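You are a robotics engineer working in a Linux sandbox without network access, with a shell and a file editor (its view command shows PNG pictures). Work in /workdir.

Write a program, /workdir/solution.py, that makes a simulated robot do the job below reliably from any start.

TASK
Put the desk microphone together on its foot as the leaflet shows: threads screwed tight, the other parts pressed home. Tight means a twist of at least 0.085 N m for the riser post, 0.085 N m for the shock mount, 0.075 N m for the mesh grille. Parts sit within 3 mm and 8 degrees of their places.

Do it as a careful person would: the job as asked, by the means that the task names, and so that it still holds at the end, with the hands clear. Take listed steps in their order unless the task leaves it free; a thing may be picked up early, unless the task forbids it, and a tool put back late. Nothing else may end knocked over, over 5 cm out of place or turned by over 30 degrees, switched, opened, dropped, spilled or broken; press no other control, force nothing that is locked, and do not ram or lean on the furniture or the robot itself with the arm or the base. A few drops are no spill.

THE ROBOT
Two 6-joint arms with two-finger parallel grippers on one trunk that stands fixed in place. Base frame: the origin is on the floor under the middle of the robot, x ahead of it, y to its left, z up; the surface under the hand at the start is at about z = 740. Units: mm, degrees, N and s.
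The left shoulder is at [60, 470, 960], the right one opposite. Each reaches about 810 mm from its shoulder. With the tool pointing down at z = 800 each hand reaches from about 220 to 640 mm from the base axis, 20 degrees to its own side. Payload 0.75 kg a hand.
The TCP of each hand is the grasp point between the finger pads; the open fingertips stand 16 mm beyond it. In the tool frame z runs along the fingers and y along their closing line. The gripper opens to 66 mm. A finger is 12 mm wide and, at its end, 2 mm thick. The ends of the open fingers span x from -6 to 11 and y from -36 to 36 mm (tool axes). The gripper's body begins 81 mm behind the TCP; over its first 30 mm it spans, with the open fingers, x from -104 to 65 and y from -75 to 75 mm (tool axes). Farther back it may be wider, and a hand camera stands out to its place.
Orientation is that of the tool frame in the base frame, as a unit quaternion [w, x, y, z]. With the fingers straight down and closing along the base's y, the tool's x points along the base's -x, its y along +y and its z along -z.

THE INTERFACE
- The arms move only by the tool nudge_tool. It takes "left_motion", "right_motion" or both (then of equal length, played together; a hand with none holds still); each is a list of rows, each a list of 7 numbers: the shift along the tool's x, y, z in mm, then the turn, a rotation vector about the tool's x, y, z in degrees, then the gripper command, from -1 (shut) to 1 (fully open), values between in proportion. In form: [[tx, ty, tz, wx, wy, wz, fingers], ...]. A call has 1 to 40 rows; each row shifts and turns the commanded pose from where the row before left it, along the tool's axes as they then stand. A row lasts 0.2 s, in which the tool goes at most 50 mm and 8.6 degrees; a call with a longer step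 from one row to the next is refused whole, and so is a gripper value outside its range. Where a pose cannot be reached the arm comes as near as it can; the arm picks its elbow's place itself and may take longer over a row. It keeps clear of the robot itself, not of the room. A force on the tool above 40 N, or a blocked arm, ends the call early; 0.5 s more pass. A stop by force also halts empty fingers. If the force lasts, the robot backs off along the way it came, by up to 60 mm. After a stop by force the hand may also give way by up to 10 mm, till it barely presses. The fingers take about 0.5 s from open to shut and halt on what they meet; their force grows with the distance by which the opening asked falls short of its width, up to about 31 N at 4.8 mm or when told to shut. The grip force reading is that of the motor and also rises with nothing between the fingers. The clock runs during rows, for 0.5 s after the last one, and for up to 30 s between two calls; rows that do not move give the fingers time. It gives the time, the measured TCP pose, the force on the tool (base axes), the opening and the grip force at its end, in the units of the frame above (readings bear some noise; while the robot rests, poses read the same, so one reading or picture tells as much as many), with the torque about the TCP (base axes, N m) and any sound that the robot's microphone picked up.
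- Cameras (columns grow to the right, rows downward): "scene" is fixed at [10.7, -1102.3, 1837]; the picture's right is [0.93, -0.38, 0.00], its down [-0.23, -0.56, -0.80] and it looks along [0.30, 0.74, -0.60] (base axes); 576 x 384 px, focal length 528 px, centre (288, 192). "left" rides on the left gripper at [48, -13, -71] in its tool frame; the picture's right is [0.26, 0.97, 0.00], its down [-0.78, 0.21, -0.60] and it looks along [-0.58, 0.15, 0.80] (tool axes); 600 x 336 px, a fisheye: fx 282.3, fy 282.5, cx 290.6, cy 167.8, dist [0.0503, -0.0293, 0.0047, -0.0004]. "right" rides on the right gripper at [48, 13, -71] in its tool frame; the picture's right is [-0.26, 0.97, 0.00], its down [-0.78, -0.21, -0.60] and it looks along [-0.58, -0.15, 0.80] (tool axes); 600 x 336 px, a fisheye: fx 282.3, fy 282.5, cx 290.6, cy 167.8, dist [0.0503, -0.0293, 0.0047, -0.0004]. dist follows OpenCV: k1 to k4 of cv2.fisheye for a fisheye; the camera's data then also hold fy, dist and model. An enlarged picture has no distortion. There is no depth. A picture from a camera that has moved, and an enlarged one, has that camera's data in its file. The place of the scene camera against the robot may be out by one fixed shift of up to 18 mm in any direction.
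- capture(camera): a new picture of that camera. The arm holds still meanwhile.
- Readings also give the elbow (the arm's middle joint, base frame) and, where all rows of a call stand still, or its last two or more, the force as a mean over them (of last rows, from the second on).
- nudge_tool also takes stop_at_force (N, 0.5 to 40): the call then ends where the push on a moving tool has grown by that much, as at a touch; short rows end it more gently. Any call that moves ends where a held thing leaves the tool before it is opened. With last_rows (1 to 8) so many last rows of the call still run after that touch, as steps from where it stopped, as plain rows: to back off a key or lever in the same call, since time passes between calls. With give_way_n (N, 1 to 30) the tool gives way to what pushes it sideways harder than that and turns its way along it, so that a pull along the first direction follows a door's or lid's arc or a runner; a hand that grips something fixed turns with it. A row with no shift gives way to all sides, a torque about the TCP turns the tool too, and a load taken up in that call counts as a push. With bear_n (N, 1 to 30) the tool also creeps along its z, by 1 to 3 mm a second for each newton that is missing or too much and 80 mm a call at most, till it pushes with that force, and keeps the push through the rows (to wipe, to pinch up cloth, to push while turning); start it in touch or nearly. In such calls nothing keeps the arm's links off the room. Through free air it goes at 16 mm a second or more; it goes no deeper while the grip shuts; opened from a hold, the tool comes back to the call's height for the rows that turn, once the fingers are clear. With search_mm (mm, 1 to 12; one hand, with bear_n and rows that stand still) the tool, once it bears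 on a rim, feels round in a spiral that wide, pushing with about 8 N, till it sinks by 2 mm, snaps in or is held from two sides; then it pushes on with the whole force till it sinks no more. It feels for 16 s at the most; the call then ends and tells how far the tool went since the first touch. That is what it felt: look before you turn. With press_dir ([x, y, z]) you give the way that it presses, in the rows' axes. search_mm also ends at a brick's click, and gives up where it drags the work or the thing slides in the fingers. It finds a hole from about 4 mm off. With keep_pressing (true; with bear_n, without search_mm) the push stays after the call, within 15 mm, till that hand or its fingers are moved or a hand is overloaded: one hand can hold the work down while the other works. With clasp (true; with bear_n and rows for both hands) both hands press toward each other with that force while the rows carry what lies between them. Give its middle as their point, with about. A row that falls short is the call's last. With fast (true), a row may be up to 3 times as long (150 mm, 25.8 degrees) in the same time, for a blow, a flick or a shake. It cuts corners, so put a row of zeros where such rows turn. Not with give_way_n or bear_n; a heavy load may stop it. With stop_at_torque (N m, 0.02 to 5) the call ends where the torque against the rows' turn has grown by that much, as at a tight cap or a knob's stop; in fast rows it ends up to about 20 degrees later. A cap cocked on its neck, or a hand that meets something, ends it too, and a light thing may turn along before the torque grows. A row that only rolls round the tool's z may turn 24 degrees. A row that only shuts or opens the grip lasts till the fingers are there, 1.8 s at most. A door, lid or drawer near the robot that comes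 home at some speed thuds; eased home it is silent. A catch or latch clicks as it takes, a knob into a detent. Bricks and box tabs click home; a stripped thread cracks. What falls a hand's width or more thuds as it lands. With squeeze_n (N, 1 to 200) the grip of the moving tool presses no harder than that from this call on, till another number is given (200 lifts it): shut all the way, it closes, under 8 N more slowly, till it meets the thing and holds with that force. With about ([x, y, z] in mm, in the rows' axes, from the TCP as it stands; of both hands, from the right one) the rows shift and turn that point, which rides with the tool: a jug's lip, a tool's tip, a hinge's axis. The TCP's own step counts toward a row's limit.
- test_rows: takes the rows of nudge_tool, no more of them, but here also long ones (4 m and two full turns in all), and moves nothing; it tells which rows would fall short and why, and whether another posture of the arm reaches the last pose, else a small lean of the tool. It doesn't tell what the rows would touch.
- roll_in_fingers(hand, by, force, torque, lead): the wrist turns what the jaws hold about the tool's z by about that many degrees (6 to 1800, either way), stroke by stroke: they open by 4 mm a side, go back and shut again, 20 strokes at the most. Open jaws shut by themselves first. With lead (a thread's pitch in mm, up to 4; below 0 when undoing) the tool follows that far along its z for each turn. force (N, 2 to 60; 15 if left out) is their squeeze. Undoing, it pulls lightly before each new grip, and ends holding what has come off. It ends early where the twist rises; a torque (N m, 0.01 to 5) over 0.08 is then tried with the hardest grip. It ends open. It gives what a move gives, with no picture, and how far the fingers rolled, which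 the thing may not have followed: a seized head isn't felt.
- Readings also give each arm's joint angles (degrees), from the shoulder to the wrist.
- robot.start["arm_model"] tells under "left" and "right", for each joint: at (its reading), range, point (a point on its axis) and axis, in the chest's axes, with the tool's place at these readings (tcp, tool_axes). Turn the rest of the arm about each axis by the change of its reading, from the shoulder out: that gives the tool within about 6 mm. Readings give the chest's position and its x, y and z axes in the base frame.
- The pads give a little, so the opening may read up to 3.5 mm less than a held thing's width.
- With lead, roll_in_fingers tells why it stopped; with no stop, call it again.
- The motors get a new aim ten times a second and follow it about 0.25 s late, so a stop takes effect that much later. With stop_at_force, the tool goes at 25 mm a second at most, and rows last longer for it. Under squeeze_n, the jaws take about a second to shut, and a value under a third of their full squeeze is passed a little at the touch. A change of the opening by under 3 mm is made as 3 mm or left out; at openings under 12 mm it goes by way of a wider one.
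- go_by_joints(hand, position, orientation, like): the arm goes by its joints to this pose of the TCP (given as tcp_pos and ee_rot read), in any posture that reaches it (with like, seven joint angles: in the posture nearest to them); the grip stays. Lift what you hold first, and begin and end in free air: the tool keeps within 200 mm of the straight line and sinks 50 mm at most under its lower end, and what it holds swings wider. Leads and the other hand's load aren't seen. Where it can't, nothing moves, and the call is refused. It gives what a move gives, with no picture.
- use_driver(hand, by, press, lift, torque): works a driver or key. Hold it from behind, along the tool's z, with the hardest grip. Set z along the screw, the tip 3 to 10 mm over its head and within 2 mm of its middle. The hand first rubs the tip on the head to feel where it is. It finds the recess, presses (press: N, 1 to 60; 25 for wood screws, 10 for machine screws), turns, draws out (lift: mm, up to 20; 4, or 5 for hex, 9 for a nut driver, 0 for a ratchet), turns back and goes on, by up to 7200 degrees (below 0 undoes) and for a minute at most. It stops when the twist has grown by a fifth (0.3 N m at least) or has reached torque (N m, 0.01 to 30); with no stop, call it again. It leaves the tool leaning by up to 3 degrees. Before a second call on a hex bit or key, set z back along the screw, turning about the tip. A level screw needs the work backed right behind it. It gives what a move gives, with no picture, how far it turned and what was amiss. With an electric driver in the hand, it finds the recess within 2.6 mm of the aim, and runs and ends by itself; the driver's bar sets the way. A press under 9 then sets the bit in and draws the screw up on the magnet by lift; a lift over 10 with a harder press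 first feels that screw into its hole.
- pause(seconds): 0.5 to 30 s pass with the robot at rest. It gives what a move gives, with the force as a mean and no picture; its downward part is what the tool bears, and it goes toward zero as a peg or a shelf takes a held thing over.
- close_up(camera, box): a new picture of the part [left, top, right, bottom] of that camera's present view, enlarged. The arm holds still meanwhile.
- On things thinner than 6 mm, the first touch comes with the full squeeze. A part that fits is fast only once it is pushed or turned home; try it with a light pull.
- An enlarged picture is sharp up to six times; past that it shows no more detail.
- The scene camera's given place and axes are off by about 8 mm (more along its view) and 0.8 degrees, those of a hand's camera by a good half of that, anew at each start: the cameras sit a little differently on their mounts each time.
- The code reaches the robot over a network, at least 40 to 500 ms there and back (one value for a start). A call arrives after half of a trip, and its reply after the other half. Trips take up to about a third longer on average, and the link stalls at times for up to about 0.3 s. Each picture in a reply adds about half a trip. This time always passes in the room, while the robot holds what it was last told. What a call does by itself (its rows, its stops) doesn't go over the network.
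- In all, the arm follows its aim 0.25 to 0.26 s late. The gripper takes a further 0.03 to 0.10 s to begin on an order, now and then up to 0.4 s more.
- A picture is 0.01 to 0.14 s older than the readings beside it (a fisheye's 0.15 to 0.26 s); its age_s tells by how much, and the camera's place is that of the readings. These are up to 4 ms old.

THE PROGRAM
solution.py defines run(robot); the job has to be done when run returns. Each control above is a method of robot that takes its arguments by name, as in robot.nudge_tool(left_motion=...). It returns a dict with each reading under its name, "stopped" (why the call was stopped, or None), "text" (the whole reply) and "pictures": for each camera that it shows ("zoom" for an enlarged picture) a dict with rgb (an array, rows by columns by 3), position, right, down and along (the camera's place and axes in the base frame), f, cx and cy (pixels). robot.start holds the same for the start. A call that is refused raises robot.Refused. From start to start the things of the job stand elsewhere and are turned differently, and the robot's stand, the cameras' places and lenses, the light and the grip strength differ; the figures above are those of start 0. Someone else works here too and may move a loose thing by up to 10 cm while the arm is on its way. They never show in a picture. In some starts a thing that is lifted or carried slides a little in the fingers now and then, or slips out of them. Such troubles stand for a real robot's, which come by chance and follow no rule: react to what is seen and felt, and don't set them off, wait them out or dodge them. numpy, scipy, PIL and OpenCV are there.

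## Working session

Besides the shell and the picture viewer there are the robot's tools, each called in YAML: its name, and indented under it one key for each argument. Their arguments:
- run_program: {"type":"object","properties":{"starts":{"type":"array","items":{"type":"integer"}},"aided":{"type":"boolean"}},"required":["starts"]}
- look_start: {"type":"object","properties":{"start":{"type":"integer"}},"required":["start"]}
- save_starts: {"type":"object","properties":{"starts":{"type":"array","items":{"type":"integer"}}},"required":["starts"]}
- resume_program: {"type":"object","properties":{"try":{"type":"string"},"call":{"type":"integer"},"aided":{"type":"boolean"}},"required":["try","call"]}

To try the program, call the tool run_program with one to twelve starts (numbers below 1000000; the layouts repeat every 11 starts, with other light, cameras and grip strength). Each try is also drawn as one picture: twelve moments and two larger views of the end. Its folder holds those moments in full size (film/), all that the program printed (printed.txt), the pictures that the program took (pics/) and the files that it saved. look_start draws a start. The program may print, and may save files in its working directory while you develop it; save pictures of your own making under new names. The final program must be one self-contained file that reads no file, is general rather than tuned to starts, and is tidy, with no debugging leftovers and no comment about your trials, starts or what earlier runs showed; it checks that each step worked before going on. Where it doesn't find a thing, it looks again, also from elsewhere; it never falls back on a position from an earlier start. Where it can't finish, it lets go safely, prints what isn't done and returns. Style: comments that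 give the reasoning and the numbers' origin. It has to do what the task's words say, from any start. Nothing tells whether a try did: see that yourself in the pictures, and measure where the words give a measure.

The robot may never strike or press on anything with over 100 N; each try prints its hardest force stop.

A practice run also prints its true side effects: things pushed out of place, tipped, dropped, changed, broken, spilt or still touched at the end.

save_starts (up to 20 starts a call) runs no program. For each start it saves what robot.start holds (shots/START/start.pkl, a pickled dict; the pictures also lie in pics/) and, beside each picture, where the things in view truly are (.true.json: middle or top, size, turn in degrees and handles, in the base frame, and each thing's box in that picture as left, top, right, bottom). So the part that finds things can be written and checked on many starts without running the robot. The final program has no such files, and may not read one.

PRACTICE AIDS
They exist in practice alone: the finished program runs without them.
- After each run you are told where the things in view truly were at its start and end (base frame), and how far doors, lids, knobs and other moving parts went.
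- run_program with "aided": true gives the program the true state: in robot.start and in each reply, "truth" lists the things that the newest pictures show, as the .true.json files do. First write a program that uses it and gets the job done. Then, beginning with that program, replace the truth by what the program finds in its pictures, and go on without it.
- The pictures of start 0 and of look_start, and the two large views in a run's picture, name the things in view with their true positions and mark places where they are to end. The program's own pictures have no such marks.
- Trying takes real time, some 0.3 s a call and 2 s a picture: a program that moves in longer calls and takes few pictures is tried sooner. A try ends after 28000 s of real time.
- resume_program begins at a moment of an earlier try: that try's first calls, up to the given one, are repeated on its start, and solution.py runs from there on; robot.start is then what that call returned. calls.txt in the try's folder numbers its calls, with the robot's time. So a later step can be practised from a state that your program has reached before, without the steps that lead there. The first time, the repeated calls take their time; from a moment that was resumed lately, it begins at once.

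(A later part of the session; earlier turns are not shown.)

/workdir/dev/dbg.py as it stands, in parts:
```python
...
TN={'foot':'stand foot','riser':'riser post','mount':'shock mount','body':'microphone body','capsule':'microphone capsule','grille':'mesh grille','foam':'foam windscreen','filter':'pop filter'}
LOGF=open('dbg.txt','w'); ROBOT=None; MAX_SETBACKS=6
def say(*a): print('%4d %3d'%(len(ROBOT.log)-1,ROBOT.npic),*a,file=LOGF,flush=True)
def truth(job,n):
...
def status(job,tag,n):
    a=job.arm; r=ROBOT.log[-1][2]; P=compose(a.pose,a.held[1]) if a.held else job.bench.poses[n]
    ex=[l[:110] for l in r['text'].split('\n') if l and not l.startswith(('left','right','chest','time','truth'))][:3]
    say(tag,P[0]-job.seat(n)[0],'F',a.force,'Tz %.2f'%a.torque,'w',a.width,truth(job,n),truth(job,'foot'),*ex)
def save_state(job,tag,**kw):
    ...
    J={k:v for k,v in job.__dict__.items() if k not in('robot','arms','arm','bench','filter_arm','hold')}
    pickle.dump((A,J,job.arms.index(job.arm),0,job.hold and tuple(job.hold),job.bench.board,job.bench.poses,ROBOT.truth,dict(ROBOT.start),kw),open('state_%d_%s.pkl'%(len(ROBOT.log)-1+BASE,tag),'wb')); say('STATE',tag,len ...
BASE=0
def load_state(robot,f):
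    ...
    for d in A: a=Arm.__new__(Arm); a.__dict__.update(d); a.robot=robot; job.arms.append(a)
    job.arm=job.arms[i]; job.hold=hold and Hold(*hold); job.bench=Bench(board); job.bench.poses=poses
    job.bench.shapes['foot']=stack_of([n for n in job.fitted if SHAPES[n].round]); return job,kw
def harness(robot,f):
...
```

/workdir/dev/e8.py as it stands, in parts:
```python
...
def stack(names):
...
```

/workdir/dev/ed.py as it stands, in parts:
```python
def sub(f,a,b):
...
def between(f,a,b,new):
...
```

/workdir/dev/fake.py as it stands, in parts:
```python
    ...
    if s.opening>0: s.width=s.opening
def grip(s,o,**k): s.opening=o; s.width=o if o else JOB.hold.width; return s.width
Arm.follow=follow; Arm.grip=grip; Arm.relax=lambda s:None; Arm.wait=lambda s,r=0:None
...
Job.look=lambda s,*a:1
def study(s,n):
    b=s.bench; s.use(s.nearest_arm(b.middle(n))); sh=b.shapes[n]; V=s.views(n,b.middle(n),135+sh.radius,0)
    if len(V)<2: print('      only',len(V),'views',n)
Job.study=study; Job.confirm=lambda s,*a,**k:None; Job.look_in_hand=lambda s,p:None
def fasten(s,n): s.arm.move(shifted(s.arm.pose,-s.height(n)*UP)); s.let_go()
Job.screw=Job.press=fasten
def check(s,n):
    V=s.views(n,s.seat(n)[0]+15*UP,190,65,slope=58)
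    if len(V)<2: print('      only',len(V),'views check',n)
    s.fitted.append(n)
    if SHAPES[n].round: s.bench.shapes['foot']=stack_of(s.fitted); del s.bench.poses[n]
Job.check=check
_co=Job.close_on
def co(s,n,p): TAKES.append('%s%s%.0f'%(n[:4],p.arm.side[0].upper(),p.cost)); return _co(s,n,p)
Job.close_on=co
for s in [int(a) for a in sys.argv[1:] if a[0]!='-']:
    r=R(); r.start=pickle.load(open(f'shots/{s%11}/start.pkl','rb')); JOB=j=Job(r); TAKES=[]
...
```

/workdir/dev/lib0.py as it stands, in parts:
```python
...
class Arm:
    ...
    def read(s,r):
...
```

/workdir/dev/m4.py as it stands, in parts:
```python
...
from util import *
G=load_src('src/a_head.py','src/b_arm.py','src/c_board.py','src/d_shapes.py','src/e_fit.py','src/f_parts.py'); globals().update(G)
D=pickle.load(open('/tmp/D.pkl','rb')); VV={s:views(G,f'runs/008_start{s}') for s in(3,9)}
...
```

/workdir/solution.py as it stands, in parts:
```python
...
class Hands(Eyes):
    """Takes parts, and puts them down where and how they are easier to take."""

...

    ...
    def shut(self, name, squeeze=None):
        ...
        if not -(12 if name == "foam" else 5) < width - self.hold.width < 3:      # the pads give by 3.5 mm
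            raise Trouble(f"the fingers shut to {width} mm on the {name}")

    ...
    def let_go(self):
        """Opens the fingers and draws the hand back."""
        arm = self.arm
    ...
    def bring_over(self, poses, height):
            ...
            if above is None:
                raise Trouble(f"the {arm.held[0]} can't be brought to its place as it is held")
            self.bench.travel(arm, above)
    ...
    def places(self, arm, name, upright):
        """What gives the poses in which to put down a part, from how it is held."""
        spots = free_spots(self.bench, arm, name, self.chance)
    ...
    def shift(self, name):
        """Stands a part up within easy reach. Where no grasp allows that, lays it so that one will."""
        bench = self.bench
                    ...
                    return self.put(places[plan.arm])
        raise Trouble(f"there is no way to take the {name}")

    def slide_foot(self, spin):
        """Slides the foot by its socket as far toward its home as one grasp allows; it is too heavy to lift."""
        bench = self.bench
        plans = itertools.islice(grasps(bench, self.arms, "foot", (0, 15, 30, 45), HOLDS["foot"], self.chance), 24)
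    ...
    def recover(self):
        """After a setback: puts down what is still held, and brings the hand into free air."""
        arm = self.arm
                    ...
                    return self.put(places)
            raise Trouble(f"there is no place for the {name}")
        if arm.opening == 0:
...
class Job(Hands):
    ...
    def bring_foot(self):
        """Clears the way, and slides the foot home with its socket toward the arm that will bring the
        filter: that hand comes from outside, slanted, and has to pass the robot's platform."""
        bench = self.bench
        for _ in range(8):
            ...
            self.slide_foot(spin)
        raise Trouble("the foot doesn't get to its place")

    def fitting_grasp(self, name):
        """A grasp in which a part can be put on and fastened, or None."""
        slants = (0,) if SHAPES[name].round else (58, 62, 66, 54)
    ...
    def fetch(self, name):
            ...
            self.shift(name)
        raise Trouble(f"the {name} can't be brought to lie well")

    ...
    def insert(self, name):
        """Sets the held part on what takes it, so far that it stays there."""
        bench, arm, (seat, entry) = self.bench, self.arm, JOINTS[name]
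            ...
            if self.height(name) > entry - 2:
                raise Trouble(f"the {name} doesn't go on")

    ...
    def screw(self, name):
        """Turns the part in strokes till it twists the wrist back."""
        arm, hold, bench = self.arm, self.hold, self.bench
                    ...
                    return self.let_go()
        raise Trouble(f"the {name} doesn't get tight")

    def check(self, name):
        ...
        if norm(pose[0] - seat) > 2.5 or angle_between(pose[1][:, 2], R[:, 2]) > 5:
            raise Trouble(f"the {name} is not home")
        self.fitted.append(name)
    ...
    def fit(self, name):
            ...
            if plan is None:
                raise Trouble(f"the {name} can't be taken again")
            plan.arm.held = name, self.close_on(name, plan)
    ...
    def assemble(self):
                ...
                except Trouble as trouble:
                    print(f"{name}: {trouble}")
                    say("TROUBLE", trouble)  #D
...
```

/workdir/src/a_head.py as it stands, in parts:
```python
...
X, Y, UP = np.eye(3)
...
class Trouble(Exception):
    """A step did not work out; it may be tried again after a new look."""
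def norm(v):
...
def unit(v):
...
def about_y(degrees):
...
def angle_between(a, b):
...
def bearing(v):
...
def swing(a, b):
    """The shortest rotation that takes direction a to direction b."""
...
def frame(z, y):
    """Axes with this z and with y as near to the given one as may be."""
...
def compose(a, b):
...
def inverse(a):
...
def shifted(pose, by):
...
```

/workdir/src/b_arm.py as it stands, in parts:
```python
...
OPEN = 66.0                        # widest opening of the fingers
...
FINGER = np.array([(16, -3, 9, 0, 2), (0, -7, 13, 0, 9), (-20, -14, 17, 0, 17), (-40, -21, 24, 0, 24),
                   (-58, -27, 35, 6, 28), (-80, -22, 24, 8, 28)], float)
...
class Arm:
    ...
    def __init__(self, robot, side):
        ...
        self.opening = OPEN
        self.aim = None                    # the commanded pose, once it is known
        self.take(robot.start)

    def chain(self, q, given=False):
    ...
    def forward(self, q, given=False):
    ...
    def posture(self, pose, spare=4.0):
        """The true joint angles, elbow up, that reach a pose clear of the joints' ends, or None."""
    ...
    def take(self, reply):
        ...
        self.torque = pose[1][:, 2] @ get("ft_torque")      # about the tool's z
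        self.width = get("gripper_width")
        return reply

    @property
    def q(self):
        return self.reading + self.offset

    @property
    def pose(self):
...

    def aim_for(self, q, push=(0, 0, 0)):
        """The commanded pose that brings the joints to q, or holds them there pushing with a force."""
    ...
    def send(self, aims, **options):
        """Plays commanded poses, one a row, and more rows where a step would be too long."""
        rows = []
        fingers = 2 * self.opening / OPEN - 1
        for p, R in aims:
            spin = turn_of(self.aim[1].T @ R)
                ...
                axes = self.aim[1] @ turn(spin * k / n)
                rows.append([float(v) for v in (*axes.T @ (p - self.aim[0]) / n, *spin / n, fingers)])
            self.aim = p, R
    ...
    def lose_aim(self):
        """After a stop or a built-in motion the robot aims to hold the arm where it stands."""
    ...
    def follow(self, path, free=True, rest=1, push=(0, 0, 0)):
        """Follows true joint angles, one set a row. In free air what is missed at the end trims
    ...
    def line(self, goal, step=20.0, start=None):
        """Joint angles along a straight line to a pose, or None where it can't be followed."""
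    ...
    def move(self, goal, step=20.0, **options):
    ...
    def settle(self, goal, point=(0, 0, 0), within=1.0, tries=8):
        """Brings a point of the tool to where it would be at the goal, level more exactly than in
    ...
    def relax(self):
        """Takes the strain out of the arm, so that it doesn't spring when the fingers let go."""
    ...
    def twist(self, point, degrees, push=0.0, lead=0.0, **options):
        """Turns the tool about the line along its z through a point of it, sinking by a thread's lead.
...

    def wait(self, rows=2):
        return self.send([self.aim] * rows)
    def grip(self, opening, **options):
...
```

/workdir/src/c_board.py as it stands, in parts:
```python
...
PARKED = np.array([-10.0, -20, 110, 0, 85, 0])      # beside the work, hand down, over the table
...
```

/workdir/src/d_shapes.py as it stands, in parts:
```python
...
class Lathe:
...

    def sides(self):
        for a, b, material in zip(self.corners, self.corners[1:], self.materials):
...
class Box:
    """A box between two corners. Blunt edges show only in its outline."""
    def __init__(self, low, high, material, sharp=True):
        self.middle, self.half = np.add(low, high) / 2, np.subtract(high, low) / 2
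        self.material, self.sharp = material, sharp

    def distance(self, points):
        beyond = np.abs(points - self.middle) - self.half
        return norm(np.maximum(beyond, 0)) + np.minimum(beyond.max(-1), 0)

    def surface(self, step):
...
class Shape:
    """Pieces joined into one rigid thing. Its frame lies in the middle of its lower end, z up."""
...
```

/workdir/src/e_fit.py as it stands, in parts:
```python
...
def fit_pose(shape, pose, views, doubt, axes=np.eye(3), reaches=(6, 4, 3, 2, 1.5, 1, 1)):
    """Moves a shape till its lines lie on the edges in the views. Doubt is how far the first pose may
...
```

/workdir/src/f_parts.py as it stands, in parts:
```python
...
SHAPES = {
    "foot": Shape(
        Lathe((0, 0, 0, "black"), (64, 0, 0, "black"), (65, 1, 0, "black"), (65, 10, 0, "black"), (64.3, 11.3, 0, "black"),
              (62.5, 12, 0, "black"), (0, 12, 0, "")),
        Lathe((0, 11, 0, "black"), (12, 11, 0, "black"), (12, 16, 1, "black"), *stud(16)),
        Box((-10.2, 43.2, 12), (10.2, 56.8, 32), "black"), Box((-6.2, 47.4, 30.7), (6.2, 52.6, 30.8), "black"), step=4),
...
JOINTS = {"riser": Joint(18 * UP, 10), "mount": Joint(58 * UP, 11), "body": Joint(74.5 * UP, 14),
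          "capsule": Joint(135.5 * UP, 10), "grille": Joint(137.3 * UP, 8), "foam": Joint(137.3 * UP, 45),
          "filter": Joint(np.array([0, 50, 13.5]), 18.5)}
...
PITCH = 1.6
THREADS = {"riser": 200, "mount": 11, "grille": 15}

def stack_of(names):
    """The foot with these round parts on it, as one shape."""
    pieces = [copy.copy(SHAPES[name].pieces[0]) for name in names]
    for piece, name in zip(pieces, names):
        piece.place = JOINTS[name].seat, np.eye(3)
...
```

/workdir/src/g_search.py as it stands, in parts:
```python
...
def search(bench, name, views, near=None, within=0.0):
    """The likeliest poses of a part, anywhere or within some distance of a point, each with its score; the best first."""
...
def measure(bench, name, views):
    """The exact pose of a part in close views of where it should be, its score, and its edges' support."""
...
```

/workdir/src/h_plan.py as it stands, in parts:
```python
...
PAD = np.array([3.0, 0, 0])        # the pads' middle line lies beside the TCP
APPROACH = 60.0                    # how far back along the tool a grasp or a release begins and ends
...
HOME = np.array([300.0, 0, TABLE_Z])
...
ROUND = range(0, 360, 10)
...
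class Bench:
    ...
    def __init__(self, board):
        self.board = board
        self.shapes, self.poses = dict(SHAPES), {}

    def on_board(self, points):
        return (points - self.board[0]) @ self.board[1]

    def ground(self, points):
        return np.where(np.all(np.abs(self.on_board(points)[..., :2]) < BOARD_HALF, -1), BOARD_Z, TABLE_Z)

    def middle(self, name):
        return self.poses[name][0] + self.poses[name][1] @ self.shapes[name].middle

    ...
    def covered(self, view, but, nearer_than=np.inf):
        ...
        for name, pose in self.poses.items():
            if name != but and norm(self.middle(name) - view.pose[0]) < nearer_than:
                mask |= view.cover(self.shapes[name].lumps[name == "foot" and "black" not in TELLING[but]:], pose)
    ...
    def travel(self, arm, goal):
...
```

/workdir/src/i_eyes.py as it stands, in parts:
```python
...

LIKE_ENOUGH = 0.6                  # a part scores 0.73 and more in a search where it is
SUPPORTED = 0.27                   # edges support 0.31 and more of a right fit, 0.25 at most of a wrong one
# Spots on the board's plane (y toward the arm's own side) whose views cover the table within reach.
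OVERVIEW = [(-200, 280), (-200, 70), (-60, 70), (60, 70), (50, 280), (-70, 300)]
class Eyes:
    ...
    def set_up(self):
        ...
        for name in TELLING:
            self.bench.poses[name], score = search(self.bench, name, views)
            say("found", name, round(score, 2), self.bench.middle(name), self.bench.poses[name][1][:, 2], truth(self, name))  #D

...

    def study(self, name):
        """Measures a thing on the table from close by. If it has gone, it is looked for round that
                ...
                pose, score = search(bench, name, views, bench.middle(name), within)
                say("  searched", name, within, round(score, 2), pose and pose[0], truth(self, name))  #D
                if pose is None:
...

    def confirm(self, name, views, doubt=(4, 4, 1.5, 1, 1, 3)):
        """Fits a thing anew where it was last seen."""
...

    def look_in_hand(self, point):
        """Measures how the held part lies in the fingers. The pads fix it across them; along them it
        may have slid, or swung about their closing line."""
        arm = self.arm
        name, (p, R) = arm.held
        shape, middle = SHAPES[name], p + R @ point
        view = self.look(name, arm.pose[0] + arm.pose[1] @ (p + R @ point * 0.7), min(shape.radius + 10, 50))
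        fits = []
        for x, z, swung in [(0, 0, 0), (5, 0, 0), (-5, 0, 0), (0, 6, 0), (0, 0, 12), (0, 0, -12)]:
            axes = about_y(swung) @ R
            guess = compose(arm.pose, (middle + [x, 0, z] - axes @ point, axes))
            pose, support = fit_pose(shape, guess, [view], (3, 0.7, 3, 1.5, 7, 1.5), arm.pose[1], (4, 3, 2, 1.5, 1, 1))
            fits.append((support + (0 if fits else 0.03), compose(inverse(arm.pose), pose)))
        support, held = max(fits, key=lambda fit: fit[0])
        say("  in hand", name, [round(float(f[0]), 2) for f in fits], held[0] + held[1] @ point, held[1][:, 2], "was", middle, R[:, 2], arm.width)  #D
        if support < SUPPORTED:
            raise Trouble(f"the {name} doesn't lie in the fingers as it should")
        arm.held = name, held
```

```bash
cd /workdir && python3 - <<'E'
exec(open('dev/ed.py').read())
# arm
sub('src/b_arm.py','''        self.aim = None                    # the commanded pose, once it is known
''','''        self.aim = None                    # the commanded pose, once it is known
        self.events = ""                   # sounds and stops since this was last cleared
''')
sub('src/b_arm.py','''        self.width = get("gripper_width")
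''','''        self.width = get("gripper_width")
        self.events += f"{reply.get('heard') or ''} {reply.get('stopped') or ''} "
''')
sub('src/b_arm.py','''        rows = []
        fingers = 2 * self.opening / OPEN - 1
''','''        rows = []
''')
sub('src/b_arm.py','*spin / n, fingers)])','*spin / n, self.grip_command)])')
sub('src/b_arm.py','''    def aim_for(self, q''','''    @property
    def grip_command(self):
        return 2 * self.opening / OPEN - 1

    def aim_for(self, q''')
sub('src/b_arm.py','''    def wait(self, rows=2):''','''    def feel_for_hole(self):
        """Lets the robot rub the held part round on a rim till it sinks."""
        down = [float(v) for v in self.pose[1].T @ -UP]
        self.take(self.robot.nudge_tool(**{f"{self.side}_motion": [[0, 0, 0, 0, 0, 0, self.grip_command]] * 3},
                                        bear_n=8, search_mm=4, press_dir=down))
        self.lose_aim()
        self.relax()

    def wait(self, rows=2):''')
# shapes
sub('src/d_shapes.py','''    def sides(self):''','''    def moved(self, by):
        other = copy.copy(self)
        other.place = shifted(self.place, by)
        return other

    def sides(self):''')
sub('src/d_shapes.py','''        self.material, self.sharp = material, sharp

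''','''        self.material, self.sharp = material, sharp

    def moved(self, by):
        return Box(self.middle + by - self.half, self.middle + by + self.half, self.material, self.sharp)

''')
between('src/f_parts.py','def stack_of',None,'''def stack_of(names):
    """The foot with these parts on it, as one shape."""
    return Shape(*SHAPES["foot"].pieces, *(piece.moved(JOINTS[name].seat) for name in names for piece in SHAPES[name].pieces))
''')
# bench
sub('src/h_plan.py','''        self.shapes, self.poses = dict(SHAPES), {}

''','''        self.shapes, self.poses = dict(SHAPES), {}
        self.stack = []                    # the parts on the foot, home or not; they count as one shape with it

    def restack(self, names):
        self.stack, self.shapes["foot"] = names, stack_of(names)

    def seat(self, name):
        return compose(self.poses["foot"], (JOINTS[name].seat, np.eye(3)))

''')
sub('src/h_plan.py','''            if name != but and norm(self.middle(name) - view.pose[0]) < nearer_than:''','''            if but not in [name] + self.stack * (name == "foot") and norm(self.middle(name) - view.pose[0]) < nearer_than:''')
# eyes
between('src/i_eyes.py','LIKE_ENOUGH =','# Spots on','''LIKE_ENOUGH = 0.5                  # a part scores 0.6 and more in a close search where it is
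SUPPORTED = 0.22                   # edges support 0.27 and more of a right fit, and about 0.12 of a wrong one
''')
sub('src/i_eyes.py','''            self.bench.poses[name], score = search(self.bench, name, views)
''','''            found = search(self.bench, name, views)
            if not found:
                raise Trouble(f"the {name} is not to be seen")
            self.bench.poses[name], score = found[0]
''')
between('src/i_eyes.py','    def study(self','    def confirm','''    def measured(self, name):
        """Measures a thing from close by where it is thought to be; tells whether it is there."""
        bench = self.bench
        radius = min(bench.shapes[name].radius, 110)
        at = bench.poses[name][0] + 25 * UP if name == "foot" else bench.middle(name)
        self.use(self.nearest_arm(at))
        pose, score, support = measure(bench, name, self.views(name, at, 135 + radius, radius + 25))
        say("study", name, round(score, 2), round(support, 2), *(pose and (pose[0], pose[1][:, 2], round(bearing(pose[1][:, 1]))) or ()), truth(self, name))  #D
        if score > LIKE_ENOUGH and support > SUPPORTED:
            bench.poses[name] = pose
            return True
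        return False

    def study(self, name):
        """Measures a thing on the table. If it has gone, it is looked for round that place, and then everywhere."""
        bench = self.bench
        if self.measured(name):
            return
        last, middle = bench.poses[name], bench.middle(name)
        for within in (160, np.inf):
            self.use(self.nearest_arm(middle))
            views = self.views(None, middle, 300, 220, count=3) if within < np.inf else self.overview()
            tried = []
            for bench.poses[name], score in search(bench, name, views, middle, within):
                if len(tried) < 2 and all(norm(bench.middle(name) - other) > 30 for other in tried):
                    say("  searched", name, within, round(score, 2), bench.middle(name), truth(self, name))  #D
                    tried.append(bench.middle(name))
                    if self.measured(name):
                        return
            bench.poses[name] = last
        raise Trouble(f"the {name} is not to be found")

''')
between('src/i_eyes.py','    def look_in_hand',None,'''    def look_in_hand(self, point):
        """Measures how the held part lies in the fingers, and tells whether that worked. The pads fix
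        it across them; along them it may have slid, or swung about their closing line."""
        arm = self.arm
        name, (p, R) = arm.held
        shape, middle = SHAPES[name], p + R @ point
        view = self.look(name, arm.pose[0] + arm.pose[1] @ (p + R @ point * 0.7), min(shape.radius + 10, 50))

        def fit(x, z, swung):
            axes = about_y(swung) @ R
            guess = compose(arm.pose, (middle + [x, 0, z] - axes @ point, axes))
            pose, support = fit_pose(shape, guess, [view], (3, 0.7, 3, 1.5, 7, 1.5), arm.pose[1], (4, 3, 2, 1.5, 1, 1))
            return support + 0.03 * (x == z == swung == 0), compose(inverse(arm.pose), pose)

        fits = [fit(*start) for start in [(0, 0, 0), (5, 0, 0), (-5, 0, 0), (0, 6, 0), (0, -6, 0), (0, 0, 12), (0, 0, -12)]]
        if max(support for support, _ in fits) < 0.45:
            fits += [fit(*start) for start in itertools.product((-7, 0, 7), (-7, 3, 12), (-26, -12, 0, 12, 26))]
        support, held = max(fits, key=lambda item: item[0])
        say("  in hand", name, [round(float(f[0]), 2) for f in fits[:7]] + [round(float(support), 2)], held[0] + held[1] @ point, held[1][:, 2], "was", middle, R[:, 2], arm.width)  #D
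        if support > SUPPORTED:
            arm.held = name, held
        return support > SUPPORTED
''')
E
cat > src/j_job.py <<'E'
# ---------------------------------------------------------------------------------------------
# Handling the parts
# ---------------------------------------------------------------------------------------------

FOAM_SQUASH = 5.0                  # foam gives 2 mm for each newton, so it is held by position, with some 2 N


class Hands(Eyes):
    """Takes parts, and puts them down where and how they are easier to take."""

    hold = None                        # the hold in which the working hand has its part

    def reach_for(self, name, plan):
        """Goes to a planned grasp with open fingers, and corrects it by a last look on the way."""
        bench, arm, hold = self.bench, plan.arm, plan.hold
        self.use(arm)
        self.hold, arm.opening = hold, hold.opening
        say("take", name, arm.side, plan.q, round(plan.cost, 1), hold.point)  #D
        bench.travel(arm, arm.posture(backed(plan.pose, APPROACH)))
        place = lambda: bench.poses[name][0] + bench.poses[name][1] @ hold.point
        planned = place()
        self.confirm(name, [self.look(name, planned, min(SHAPES[name].radius + 15, 55))])
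        goal = shifted(plan.pose, place() - planned)
        arm.move(backed(goal, 25), step=10)
        arm.settle(backed(goal, 25), within=1.2)
        arm.move(goal, step=5, free=False)
        say("  at", goal[0] - arm.pose[0], arm.force)  #D
        if norm(goal[0] - arm.pose[0]) > 8:
            raise Trouble(f"the fingers don't get round the {name}")

    def shut(self, name, squeeze=200):
        width = self.arm.grip(self.hold.width - FOAM_SQUASH if name == "foam" else 0, squeeze_n=squeeze)
        say("  width", width)  #D
        if not -(FOAM_SQUASH + 3 if name == "foam" else 5) < width - self.hold.width < 3:      # the pads give by 3.5 mm
            raise Trouble(f"the fingers shut to {width} mm on the {name}")

    def close_on(self, name, plan):
        """Grasps a part, and returns its pose in the tool frame."""
        self.reach_for(name, plan)
        self.shut(name)
        plan.arm.events = ""
        # Shutting has centred the part and turned it square to the closing line.
        p, R = compose(inverse(plan.arm.pose), self.bench.poses[name])
        square = swing(R[:, 2], R[:, 2] * [1, 0, 1]) @ R
        return (p + R @ plan.hold.point) * [1, 0, 1] - square @ plan.hold.point, square

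    def take(self, name, plan):
        arm = plan.arm
        arm.held = name, self.close_on(name, plan)
        del self.bench.poses[name]
        arm.move(shifted(arm.pose, 38 * UP), step=6, free=False)

    def let_go(self):
        """Opens the fingers and draws the hand back."""
        arm = self.arm
        if arm.held:
            self.bench.poses[arm.held[0]], arm.held = compose(arm.pose, arm.held[1]), None
        arm.grip(self.hold.opening, squeeze_n=200)
        arm.move(backed(arm.pose, APPROACH - 8), step=8)

    def bring_over(self, poses, height):
        """Carries the held part to a height above the best of some poses, and looks how it lies in the
        fingers by then. Returns the tool's pose that puts it there, and whether the look worked."""
        arm = self.arm
        for first in (True, False):
            plan = next(placings(self.bench, arm, *arm.held, self.hold, poses(arm.held[1])), None)
            above = plan and arm.posture(shifted(plan.pose, height * UP))
            if above is None:
                raise Trouble(f"the {arm.held[0]} can't be brought to its place as it is held")
            self.bench.travel(arm, above)
            if first:
                seen = self.look_in_hand(self.hold.point)
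        return plan.pose, seen

    def put(self, poses):
        arm = self.arm
        goal, _ = self.bring_over(poses, 35)
        arm.move(shifted(goal, 8 * UP), step=8)
        arm.settle(shifted(goal, 8 * UP), arm.held[1][0], within=2)
        arm.move(shifted(goal, -1.0 * UP), step=2.5, free=False)
        say("put", arm.held[0], arm.q, goal[0] - arm.pose[0], arm.force)  #D
        self.let_go()

    def places(self, arm, name, upright):
        """What gives the poses in which to put down a part, from how it is held."""
        spots = free_spots(self.bench, arm, name, self.chance)
        return lambda held: standing(spots) if upright else lying(self.bench, arm, name, held, spots)

    def shift(self, name):
        """Stands a part up within easy reach. Where no grasp allows that, lays it so that one will."""
        bench = self.bench
        options = [(True, (0, 15, 30, 42, 48, 52, 55, 58, 62))] if SHAPES[name].round else []
        arms = self.arms if SHAPES[name].round else [self.nearest_arm(bench.middle(name))]
        for upright, slants in options + [(False, range(40, 141, 10))]:
            places = {arm: self.places(arm, name, upright) for arm in arms}
            for plan in itertools.islice(grasps(bench, arms, name, slants, HOLDS[name], self.chance), 40):
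                held = compose(inverse(plan.pose), bench.poses[name])
                if any(placings(bench, plan.arm, name, held, plan.hold, places[plan.arm](held))):
                    self.take(name, plan)
                    return self.put(places[plan.arm])
        raise Trouble(f"there is no way to take the {name}")

    def slide_foot(self, spin):
        """Slides the foot by its socket as far toward its home as one grasp allows; it is too heavy to
        lift. Tells whether there was such a grasp."""
        bench = self.bench
        plans = itertools.islice(grasps(bench, self.arms, "foot", (0, 15, 30, 45, 55), HOLDS["foot"], self.chance), 24)
        ways = [(plan.cost + max(map(awkwardness, path)) - done, plan, path) for plan in plans for done, path in slides(bench, plan, spin)]
        for _, plan, path in sorted(ways, key=lambda way: way[0]):
            arm = plan.arm
            if all(bench.room(arm, q, plan.hold.opening, but=["foot"]) > 3 for q in path):
                held = self.close_on("foot", plan)
                try:
                    arm.follow(path, free=False, push=6 * unit((HOME - bench.poses["foot"][0]) * [1, 1, 0]))
                    say("  slid", len(path), arm.forward(path[-1])[0] - arm.pose[0], path[-1] - arm.q, arm.force, arm.width)  #D
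                    arm.relax()
                finally:
                    bench.poses["foot"] = compose(arm.pose, held)
                self.let_go()
                return True
        return False

    def recover(self):
        """After a setback: puts down what is still held, and brings the hand into free air."""
        arm, bench = self.arm, self.bench
        arm.relax()
        if arm.held and (arm.width < 3 or "left the tool" in arm.events):
            p = arm.pose[0] * [1, 1, 0]      # a dropped part is looked for below the hand first
            bench.poses[arm.held[0]], arm.held = (p + bench.ground(p) * UP, np.eye(3)), None
        if arm.held:
            name, held = arm.held
            for height in (50, 30, 15):
                if arm.line(shifted(arm.pose, height * UP)):
                    arm.move(shifted(arm.pose, height * UP), step=6, free=False)
                    break
            self.look_in_hand(self.hold.point)
            for upright in (SHAPES[name].round, False):
                places = self.places(arm, name, upright)
                if any(placings(bench, arm, *arm.held, self.hold, places(arm.held[1]))):
                    return self.put(places)
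            raise Trouble(f"there is no place for the {name}")
        if self.hold and arm.opening < self.hold.opening:
            arm.grip(self.hold.opening, squeeze_n=200)
        if bench.room(arm, arm.q, arm.width) < 20:
            for away in (backed(arm.pose, 50), backed(arm.pose, 25), shifted(arm.pose, 30 * UP)):
                if arm.line(away):
                    arm.move(away, step=8)
                    break


# ---------------------------------------------------------------------------------------------
# Putting the microphone together
# ---------------------------------------------------------------------------------------------

TIGHT = 0.11                       # N m: the 0.085 asked for, and a margin for the reading's noise
FIRM = 33.0                        # N as read: push fits take up to 30, and the robot stops at 40
FINGERTIPS = {"body": 20, "capsule": 8, "foam": 10}      # openings at which both tips bear on a part's top
MAX_SETBACKS = 8                   # for one part


class Job(Hands):
    def __init__(self, robot):
        super().__init__(robot)
        self.fitted = []
        self.felt = set()                  # parts that were felt to be tight, or heard to snap home

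    def seats(self, name):
        p, R = self.bench.seat(name)
        return standing([p]) if SHAPES[name].round else [(0, (p, frame(UP, side * R[:, 1]))) for side in (1, -1)]

    def off_seat(self, name):
        """Where a part, held or not, is from its seat."""
        arm = self.arm
        return (compose(arm.pose, arm.held[1]) if arm.held else self.bench.poses[name])[0] - self.bench.seat(name)[0]

    def bring_foot(self, name):
        """Clears the way, and slides the foot home with its socket toward the arm that will bring the
        filter: that hand comes from outside, slanted, and has to pass the robot's platform, which it
        can from 40 to 90 degrees aside. Tightening turns the foot some 10 degrees clockwise."""
        bench = self.bench
        bare = not bench.stack
        for _ in range(8):
            self.study("foot")
            if "filter" in bench.stack:
                return
            p, R = bench.poses["foot"]
            spin = (10 * bare - 62 * self.nearest_arm(bench.middle("filter")).sign - bearing(R[:, 1]) + 180) % 360 - 180
            if norm(p - HOME) < (20 if bare else 30) and abs(spin) < (14 if bare else 22 if name == "filter" else 180):
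                return
            blocks = lambda other: other != "foot" and bench.in_the_way(bench.middle(other), min(SHAPES[other].radius, 40))
            for other in list(filter(blocks, bench.poses)):
                self.study(other)
                if blocks(other):
                    self.shift(other)
            if not self.slide_foot(spin):
                break
        if norm(bench.poses["foot"][0] - HOME) > 120:      # nearer than that, one hand at least can still work on it
            raise Trouble("the foot doesn't get to its place")

    def fitting_grasp(self, name):
        """A grasp in which a part can be put on and fastened, or None."""
        slants = (0,) if SHAPES[name].round else (54, 58, 62, 66)
        for plan in itertools.islice(grasps(self.bench, self.arms, name, slants, HOLDS[name][:1], self.chance), 20):
            held = compose(inverse(plan.pose), self.bench.poses[name])
            if any(placings(self.bench, plan.arm, name, held, plan.hold, self.seats(name))):
                return plan

    def fetch(self, name):
        for _ in range(5):
            self.study(name)
            plan = self.fitting_grasp(name)
            if plan:
                return self.take(name, plan)
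            self.shift(name)
        raise Trouble(f"the {name} can't be brought to lie well")

    def line_up(self, name):
        """Brings the held part right over what takes it. Returns the tool's pose with the part at its seat."""
        bench, arm, (seat, entry) = self.bench, self.arm, JOINTS[name]
        top = bench.shapes["foot"].height - seat[2] if SHAPES[name].round else entry
        goal, seen = self.bring_over(lambda held: self.seats(name), top + 18)
        if not seen:
            raise Trouble(f"the {name} doesn't lie in the fingers as it should")
        # The target is measured in nearly the posture of the fitting, so that the arm's errors cancel,
        # and past the held part and the fingers: from both sides, and from a little behind.
        views = []
        for x, y in (-10, 55), (-10, -55), (-15, 0):
            for share in (1, 0.5):
                q = arm.posture(shifted(goal, (top + 28) * UP + goal[1] @ [x, y, 0] * share))
                if q is not None and bench.room(arm, q, arm.width, arm.held) > 8:
                    bench.travel(arm, q)
                    views.append(self.look("foot", bench.seat(name)[0] + (top - 18) * UP, 45))
                    break
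        self.confirm("foot", views, doubt=(4, 4, 0.8, 0.3, 0.3, 2))
        bottom = arm.held[1][0]
        goal = shifted(goal, bench.seat(name)[0] - goal[0] - goal[1] @ bottom)
        for height in sorted({top + 14, top + 4, entry + 4}, reverse=True):
            arm.move(shifted(goal, height * UP), step=5)
            if height < top + 14:
                miss = arm.settle(shifted(goal, height * UP), bottom, within=0.8)
                say("  hover", height, miss, arm.q)  #D
        return goal

    def insert(self, name):
        """Sets the held part on what takes it, so far that it stays there."""
        bench, arm, entry = self.bench, self.arm, JOINTS[name].entry
        sunk = lambda: self.off_seat(name)[2] < entry - 2.5
        for _ in range(3):
            goal = self.line_up(name)
            save_state(self, "hover_" + name, goal=goal)  #D
            arm.move(shifted(goal, (entry - 9) * UP), step=2, free=False)
            status(self, "  down", name)  #D
            if not sunk() and name != "foam":
                arm.feel_for_hole()
                status(self, "  searched", name)  #D
            # The hand also sinks if the part gives way in the fingers, or slips off to one side.
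            if sunk() and self.look_in_hand(self.hold.point) and sunk() and norm(self.off_seat(name)[:2]) < 5:
                status(self, "  on", name)  #D
                p, R = bench.seat(name)
                bench.poses[name], arm.held = (p + self.off_seat(name)[2] * UP, R), None
                bench.restack(bench.stack + [name])
                return
            arm.move(shifted(goal, (entry + 22) * UP), step=5, free=False)
        raise Trouble(f"the {name} doesn't go on")

    def push(self, name, way, hardest):
        """Pushes straight down, harder each time that the hand stops, till the part snaps home,
        the hand has gone all the way, or the push is as hard as it may be."""
        arm = self.arm
        p, R = arm.pose
        force = 4
        while "snap" not in arm.events and force < hardest + 14:      # the arm yields more than its aim allows for
            gone = p[2] - arm.pose[0][2]
            try:
                arm.move((p - (gone + np.clip(way - gone, 3, 10)) * UP, R), step=2, free=False, push=-force * UP, rest=2)
            except Trouble:
                break
            status(self, f"  press {force} {way - p[2] + arm.pose[0][2]:.1f}", name)  #D
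            if arm.force[2] > hardest - 3 or p[2] - arm.pose[0][2] > way + 6:
                break
            force += 5 * (p[2] - arm.pose[0][2] - gone < 2.5)
        arm.relax()
        if "snap" in arm.events:
            self.felt.add(name)

    def press(self, name):
        """Presses the held part home. One that the fingertips can reach on top is not forced in the
        grip, where it may be cocked."""
        self.push(name, self.off_seat(name)[2], 24 if name in FINGERTIPS else FIRM)
        self.let_go()

    def press_on_top(self, name):
        """Presses a part home with the fingertips, which leaves it free to right itself."""
        bench, opening = self.bench, FINGERTIPS[name]
        tips = lambda side: compose(bench.poses[name], hold_pose(SHAPES[name].height * UP, 0, side, 0, FINGER[0, 0]))
        ways = [(awkwardness(q) + self.chance(), arm, tips(side)) for arm in self.arms for side in ROUND
                for q in [arm.posture(backed(tips(side), 30), spare=8)] if q is not None and arm.posture(tips(side)) is not None]
        if not ways:
            raise Trouble(f"the top of the {name} is out of reach")
        _, arm, goal = min(ways, key=lambda way: way[0])
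        self.use(arm)
        self.hold, arm.opening, arm.events = None, opening, ""
        bench.travel(arm, arm.posture(backed(goal, 30)))
        self.confirm(name, [self.look(name, goal[0] - 25 * UP, 45)], doubt=(3, 3, 1.5, 1, 1, 1))
        goal = shifted(goal, bench.poses[name][0] + SHAPES[name].height * UP - goal[0] - goal[1] @ (PAD + FINGER[0, 0] * UP))
        arm.move(backed(goal, 6), step=6)
        arm.settle(backed(goal, 6), PAD + FINGER[0, 0] * UP)
        self.push(name, 6 + self.off_seat(name)[2], FIRM)
        arm.move(backed(goal, 30), step=8)

    def stroke(self, name, degrees):
        """Turns a threaded part in a new grip. Returns the twist that it is left with."""
        arm, hold, bench = self.arm, self.hold, self.bench
        arm.twist(PAD, -degrees / 2 - arm.sign * arm.q[5])
        self.confirm(name, [self.look(name, arm.pose[0] + 15 * arm.pose[1][:, 2], 45)], doubt=(2, 2, 1.5, 1, 1, 1))
        bench.poses["foot"] = shifted(bench.poses["foot"], self.off_seat(name) * [1, 1, 0])      # each stroke drags it a little
        R = frame(-UP, arm.pose[1][:, 1])
        arm.settle((bench.poses[name][0] + hold.point - R @ (PAD + 4 * UP), R), PAD)
        point = arm.pose[1].T @ (bench.poses[name][0] - arm.pose[0]) * [1, 0, 0]
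        self.shut(name, THREADS[name] if degrees > 0 else 200)
        arm.wait(2)
        held = compose(inverse(arm.pose), bench.poses[name])
        q0 = arm.q[5]  #D
        try:
            arm.twist(point, degrees, push=5, lead=PITCH, stop_at_torque=0.1 if degrees > 0 else 1)
            stopped = False
        except Trouble:
            stopped = True
        bench.poses[name] = compose(arm.pose, held)[0], bench.poses["foot"][1]
        status(self, f"  stroke {abs(arm.q[5] - q0):.0f} {stopped} {point[0]:.1f}", name)  #D
        if not stopped:
            arm.grip(hold.opening, squeeze_n=200)
            return 0.0
        # The stop lets the wrist spring back, so a plain short turn follows. What the torque
        # reading drops by as the fingers open is the twist that the part was left with.
        arm.twist(point, 18, push=5)
        arm.wait(3)
        twisted = arm.torque
        arm.grip(hold.opening, squeeze_n=200)
        arm.wait(2)
        say("  twist", round(arm.torque - twisted, 3), truth(self, name))  #D
        return arm.torque - twisted

    def screw(self, name):
        """Turns the part in strokes till it twists the wrist back."""
        self.arm.relax()
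        self.arm.grip(self.hold.opening, squeeze_n=200)
        for _ in range(10):
            if self.stroke(name, 270) > TIGHT:
                if self.off_seat(name)[2] < 3:
                    self.felt.add(name)
                    return self.let_go()
                self.stroke(name, -270)      # tight but high: the thread has started askew
        raise Trouble(f"the {name} doesn't get tight")

    def fasten_again(self, name):
        if name in FINGERTIPS:
            return self.press_on_top(name)
        plan = self.fitting_grasp(name)
        if plan is None:
            raise Trouble(f"the {name} can't be taken again")
        if name in THREADS:
            self.reach_for(name, plan)
            self.screw(name)
        else:
            self.close_on(name, plan)
            self.press(name)

    def sits(self, name):
        """Looks from two sides whether the part on the stack is at its seat."""
        bench, shape = self.bench, SHAPES[name]
        views = self.views(name, bench.seat(name)[0] + 20 * UP, 190, 65, slope=58)
        for doubt in (6, 2):
            foot, _ = fit_pose(bench.shapes["foot"], bench.poses["foot"], views, (doubt, doubt, 1, 0.3, 0.3, 2))
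            bench.poses["foot"] = foot
        seat, R = bench.seat(name)
        fits = [fit_pose(shape, (seat + rise * UP, R), views, (2, 2, 4, 3, 3, 3)) for rise in range(0, int(JOINTS[name].entry) + 1, 4)]
        pose, support = max(fits, key=lambda fit: fit[1])
        say("check", name, round(support, 2), pose[0] - seat, round(angle_between(pose[1][:, 2], R[:, 2]), 1), "foot", foot[0], truth(self, name), truth(self, "foot"))  #D
        if support < SUPPORTED:
            if self.setbacks:      # the foot has just been found anew, so it is the part that has gone
                bench.restack(bench.stack[:-1])
                self.felt.discard(name)
                bench.poses[name] = foot[0] + 80 * X, np.eye(3)
            raise Trouble(f"the {name} is not to be seen on the microphone")
        bench.poses[name] = pose[0], R
        # The task allows 3 mm and 8 degrees. Sideways a part has no play, so that only tells a wrong fit.
        miss = pose[0] - seat
        return abs(miss[2]) < 2.4 and norm(miss[:2]) < 4 and angle_between(pose[1][:, 2], R[:, 2]) < 7

    def fit(self, name):
        bench = self.bench
        if name in bench.stack:
            bench.poses.pop(name, None)      # it goes where the foot goes
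        if self.setbacks or not bench.stack or name == "filter":
            self.bring_foot(name)
        save_state(self, "begin_" + name)  #D
        if name not in bench.stack:
            self.fetch(name)
            self.insert(name)
            self.screw(name) if name in THREADS else self.press(name)
        # A snap may go unheard, so a part that has had two firm pushes more is judged by sight alone.
        for pushes in range(3):
            if self.sits(name) and (name in self.felt or pushes == 2):
                del bench.poses[name]
                return self.fitted.append(name)
            if pushes < 2:
                self.fasten_again(name)
        raise Trouble(f"the {name} is not home")

    def assemble(self):
        for name in JOINTS:
            self.setbacks = 0
            while name not in self.fitted:
                try:
                    if self.setbacks:
                        self.recover()
                    self.fit(name)
                except Trouble as trouble:
                    print(f"{name}: {trouble}")
                    say("TROUBLE", trouble)  #D
                    self.setbacks += 1
                    if self.setbacks > MAX_SETBACKS:
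                        raise
        self.bench.travel(self.arm, PARKED)
E
python3 - <<'E'
exec(open('/workdir/dev/ed.py').read())
sub('dev/dbg.py',"MAX_SETBACKS=6","MAX_SETBACKS=4")
sub('dev/dbg.py',"P[0]-job.seat(n)[0]","P[0]-job.bench.seat(n)[0]")
sub('dev/dbg.py',"job.bench.board,job.bench.poses,ROBOT","(job.bench.board,job.bench.stack),job.bench.poses,ROBOT")
sub('dev/dbg.py',"job.bench=Bench(board); job.bench.poses=poses\n    job.bench.shapes['foot']=stack_of([n for n in job.fitted if SHAPES[n].round]); return","job.bench=Bench(board[0]); job.bench.poses=poses\n    job.bench.restack(board[1]); return")
sub('dev/dbg.py',"not l.startswith(('left','right','chest','time','truth'))","not l.startswith(('left','right','chest','time','truth','stops so far')) and 'of its own' not in l")
between('dev/fake.py','def study(s,n)','_co=Job','''def study(s,n):
    b=s.bench; s.use(s.nearest_arm(b.middle(n))); sh=b.shapes[n]; V=s.views(n,b.middle(n),135+min(110,sh.radius),0)
    if len(V)<2: print('      only',len(V),'views',n)
Job.study=study; Job.confirm=lambda s,*a,**k:None; Job.look_in_hand=lambda s,p:True
def fasten(s,n):
    s.arm.move(shifted(s.arm.pose,-s.off_seat(n)[2]*UP)); s.let_go(); s.bench.poses[n]=s.bench.seat(n)
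    if n in THREADS or n=='filter' and '-r' not in sys.argv: s.felt.add(n)
Job.screw=Job.press=fasten; Job.push=lambda s,n,*a:s.felt.add(n)
def sits(s,n):
    V=s.views(n,s.bench.seat(n)[0]+20*UP,190,65,slope=58)
    if len(V)<2: print('      only',len(V),'views check',n)
    return True
Job.sits=sits
''')
sub('dev/fake.py',"s.opening=o; s.width=o if o else JOB.hold.width; return s.width","s.opening=o; s.width=o if o else JOB.hold.width; return s.width")
E
time python3 dev/fake.py 11 12 13 14 15 16 17 18 19 20 21
```

```text
11 19s 2114 footL1 riseR1 riseR0 mounL3 bodyL0 bodyL0 bodyL0 capsL0 grilR0 grilR1 grilR0 foamR0 filtR6 filtR0
12 11s 2247 grilR0 footL1 riseL1 riseL0 riseL0 mounL0 bodyL1 bodyL0 capsR0 capsR0 grilR0 foamR0 filtR5 filtR0
body: there is no free way for the left arm
13 13s 2429 riseR0 footL0 riseR0 riseR0 mounL0 bodyL5 bodyL2 bodyL0 capsL0 capsL0 grilR3 grilR0 foamR0 filtR5 filtR0
14 9s 2206 grilR1 footL1 riseL0 riseL0 riseL0 mounL0 bodyL1 bodyL0 bodyL0 capsL0 grilR0 foamR0 foamR0 filtR4 filtR0
15 8s 2080 footR0 riseL1 riseL0 mounL0 bodyL1 bodyL0 bodyL0 capsL1 capsL0 grilR0 grilR0 foamR0 filtR3 filtR1
16 10s 2060 footL1 riseL4 riseL0 mounL0 bodyL0 bodyL0 bodyL0 capsL0 grilR0 grilR0 grilR0 foamR0 filtR5 filtR0
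17 8s 1998 footL1 riseR2 riseR0 mounL0 bodyL3 bodyL0 capsR0 grilR0 grilR0 foamR0 filtR3 filtR0
capsule: there is no free way for the left arm
18 11s 2233 footL0 riseL2 riseL0 mounL0 bodyL1 bodyL0 bodyL0 capsL0 capsL0 grilR1 grilR0 foamR0 foamR0 filtR5 filtR0
19 11s 1913 capsL0 footL0 riseL0 riseL0 mounL0 bodyL0 bodyL0 bodyL0 capsL0 grilR0 grilR0 foamR0 filtR5 filtR0
20 10s 2008 riseR1 footR1 riseR0 mounL0 bodyL1 bodyL0 capsL0 grilR1 grilR0 foamR0 filtR3 filtR1
21 10s 2093 footR0 riseL1 riseL0 mounL0 bodyL0 bodyL0 bodyL0 capsR1 capsR0 grilR1 grilR0 foamR0 filtR3 filtR0
real	2m2.361s
user	2m1.980s
sys	0m0.205s
```

```bash
cd /workdir && cat > dev/x.py <<'E'
s=open('/workdir/dev/fake.py').read().replace("for s in [int(a)","""_r=Bench.route
def r_(b,arm,goal):
    try: return _r(b,arm,goal)
    except Trouble:
        print('from',arm.q,arm.pose[0],b.room(arm,arm.q,max(arm.width,arm.opening),arm.held),'to',goal,arm.forward(goal)[0],b.room(arm,goal,max(arm.width,arm.opening),arm.held),arm.held and arm.held[0])
        print([round(b.room(arm,q,max(arm.width,arm.opening),arm.held)) for q in np.linspace(arm.q,goal,25)]); traceback.print_stack(limit=6); raise
Bench.route=r_
for s in [int(a)""")
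exec(s)
E
python3 dev/x.py 13 18 2>&1 | cut -c1-250
```

```text
  File "<string>", line 1989, in fit
  File "<string>", line 1800, in fetch
  File "<string>", line 17, in study
  File "<string>", line 1521, in views
  File "<string>", line 1272, in travel
  File "<string>", line 37, in r_
from [ 67.97  42.06  90.79 -44.72  81.51 -40.9 ] [335.6  159.72 815.93] 8.942602833158467 to [ 39.54   6.32 124.41   7.86  34.21 -11.21] [337.2  221.62 863.85] 47.53518678412775 None
[9, 5, 3, 1, -2, -3, -4, -5, -5, -4, -5, -4, -3, -1, 2, 5, 9, 13, 17, 22, 27, 33, 37, 42, 48]
body: there is no free way for the left arm
13 15s 2429 riseR0 footL0 riseR0 riseR0 mounL0 bodyL5 bodyL2 bodyL0 capsL0 capsL0 grilR3 grilR0 foamR0 filtR5 filtR0
  File "<string>", line 1639, in take
  File "<string>", line 30, in co
  File "<string>", line 1629, in close_on
  File "<string>", line 1609, in reach_for
  File "<string>", line 1272, in travel
  File "<string>", line 37, in r_
from [-6.35 62.9  57.98 61.31 87.26 -0.86] [586.91 353.86 802.37] 22.240708532853006 to [20.2  50.83 53.12  0.03 77.52  0.2 ] [581.95 279.11 831.18] 29.840291166927557 None
[22, 21, 21, 20, 19, 19, 19, 15, 13, 11, 10, 9, 9, 9, 10, 11, 12, 14, 16, 18, 21, 25, 26, 28, 30]
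capsule: there is no free way for the left arm
18 10s 2233 footL0 riseL2 riseL0 mounL0 bodyL1 bodyL0 bodyL0 capsL0 capsL0 grilR1 grilR0 foamR0 foamR0 filtR5 filtR0
```

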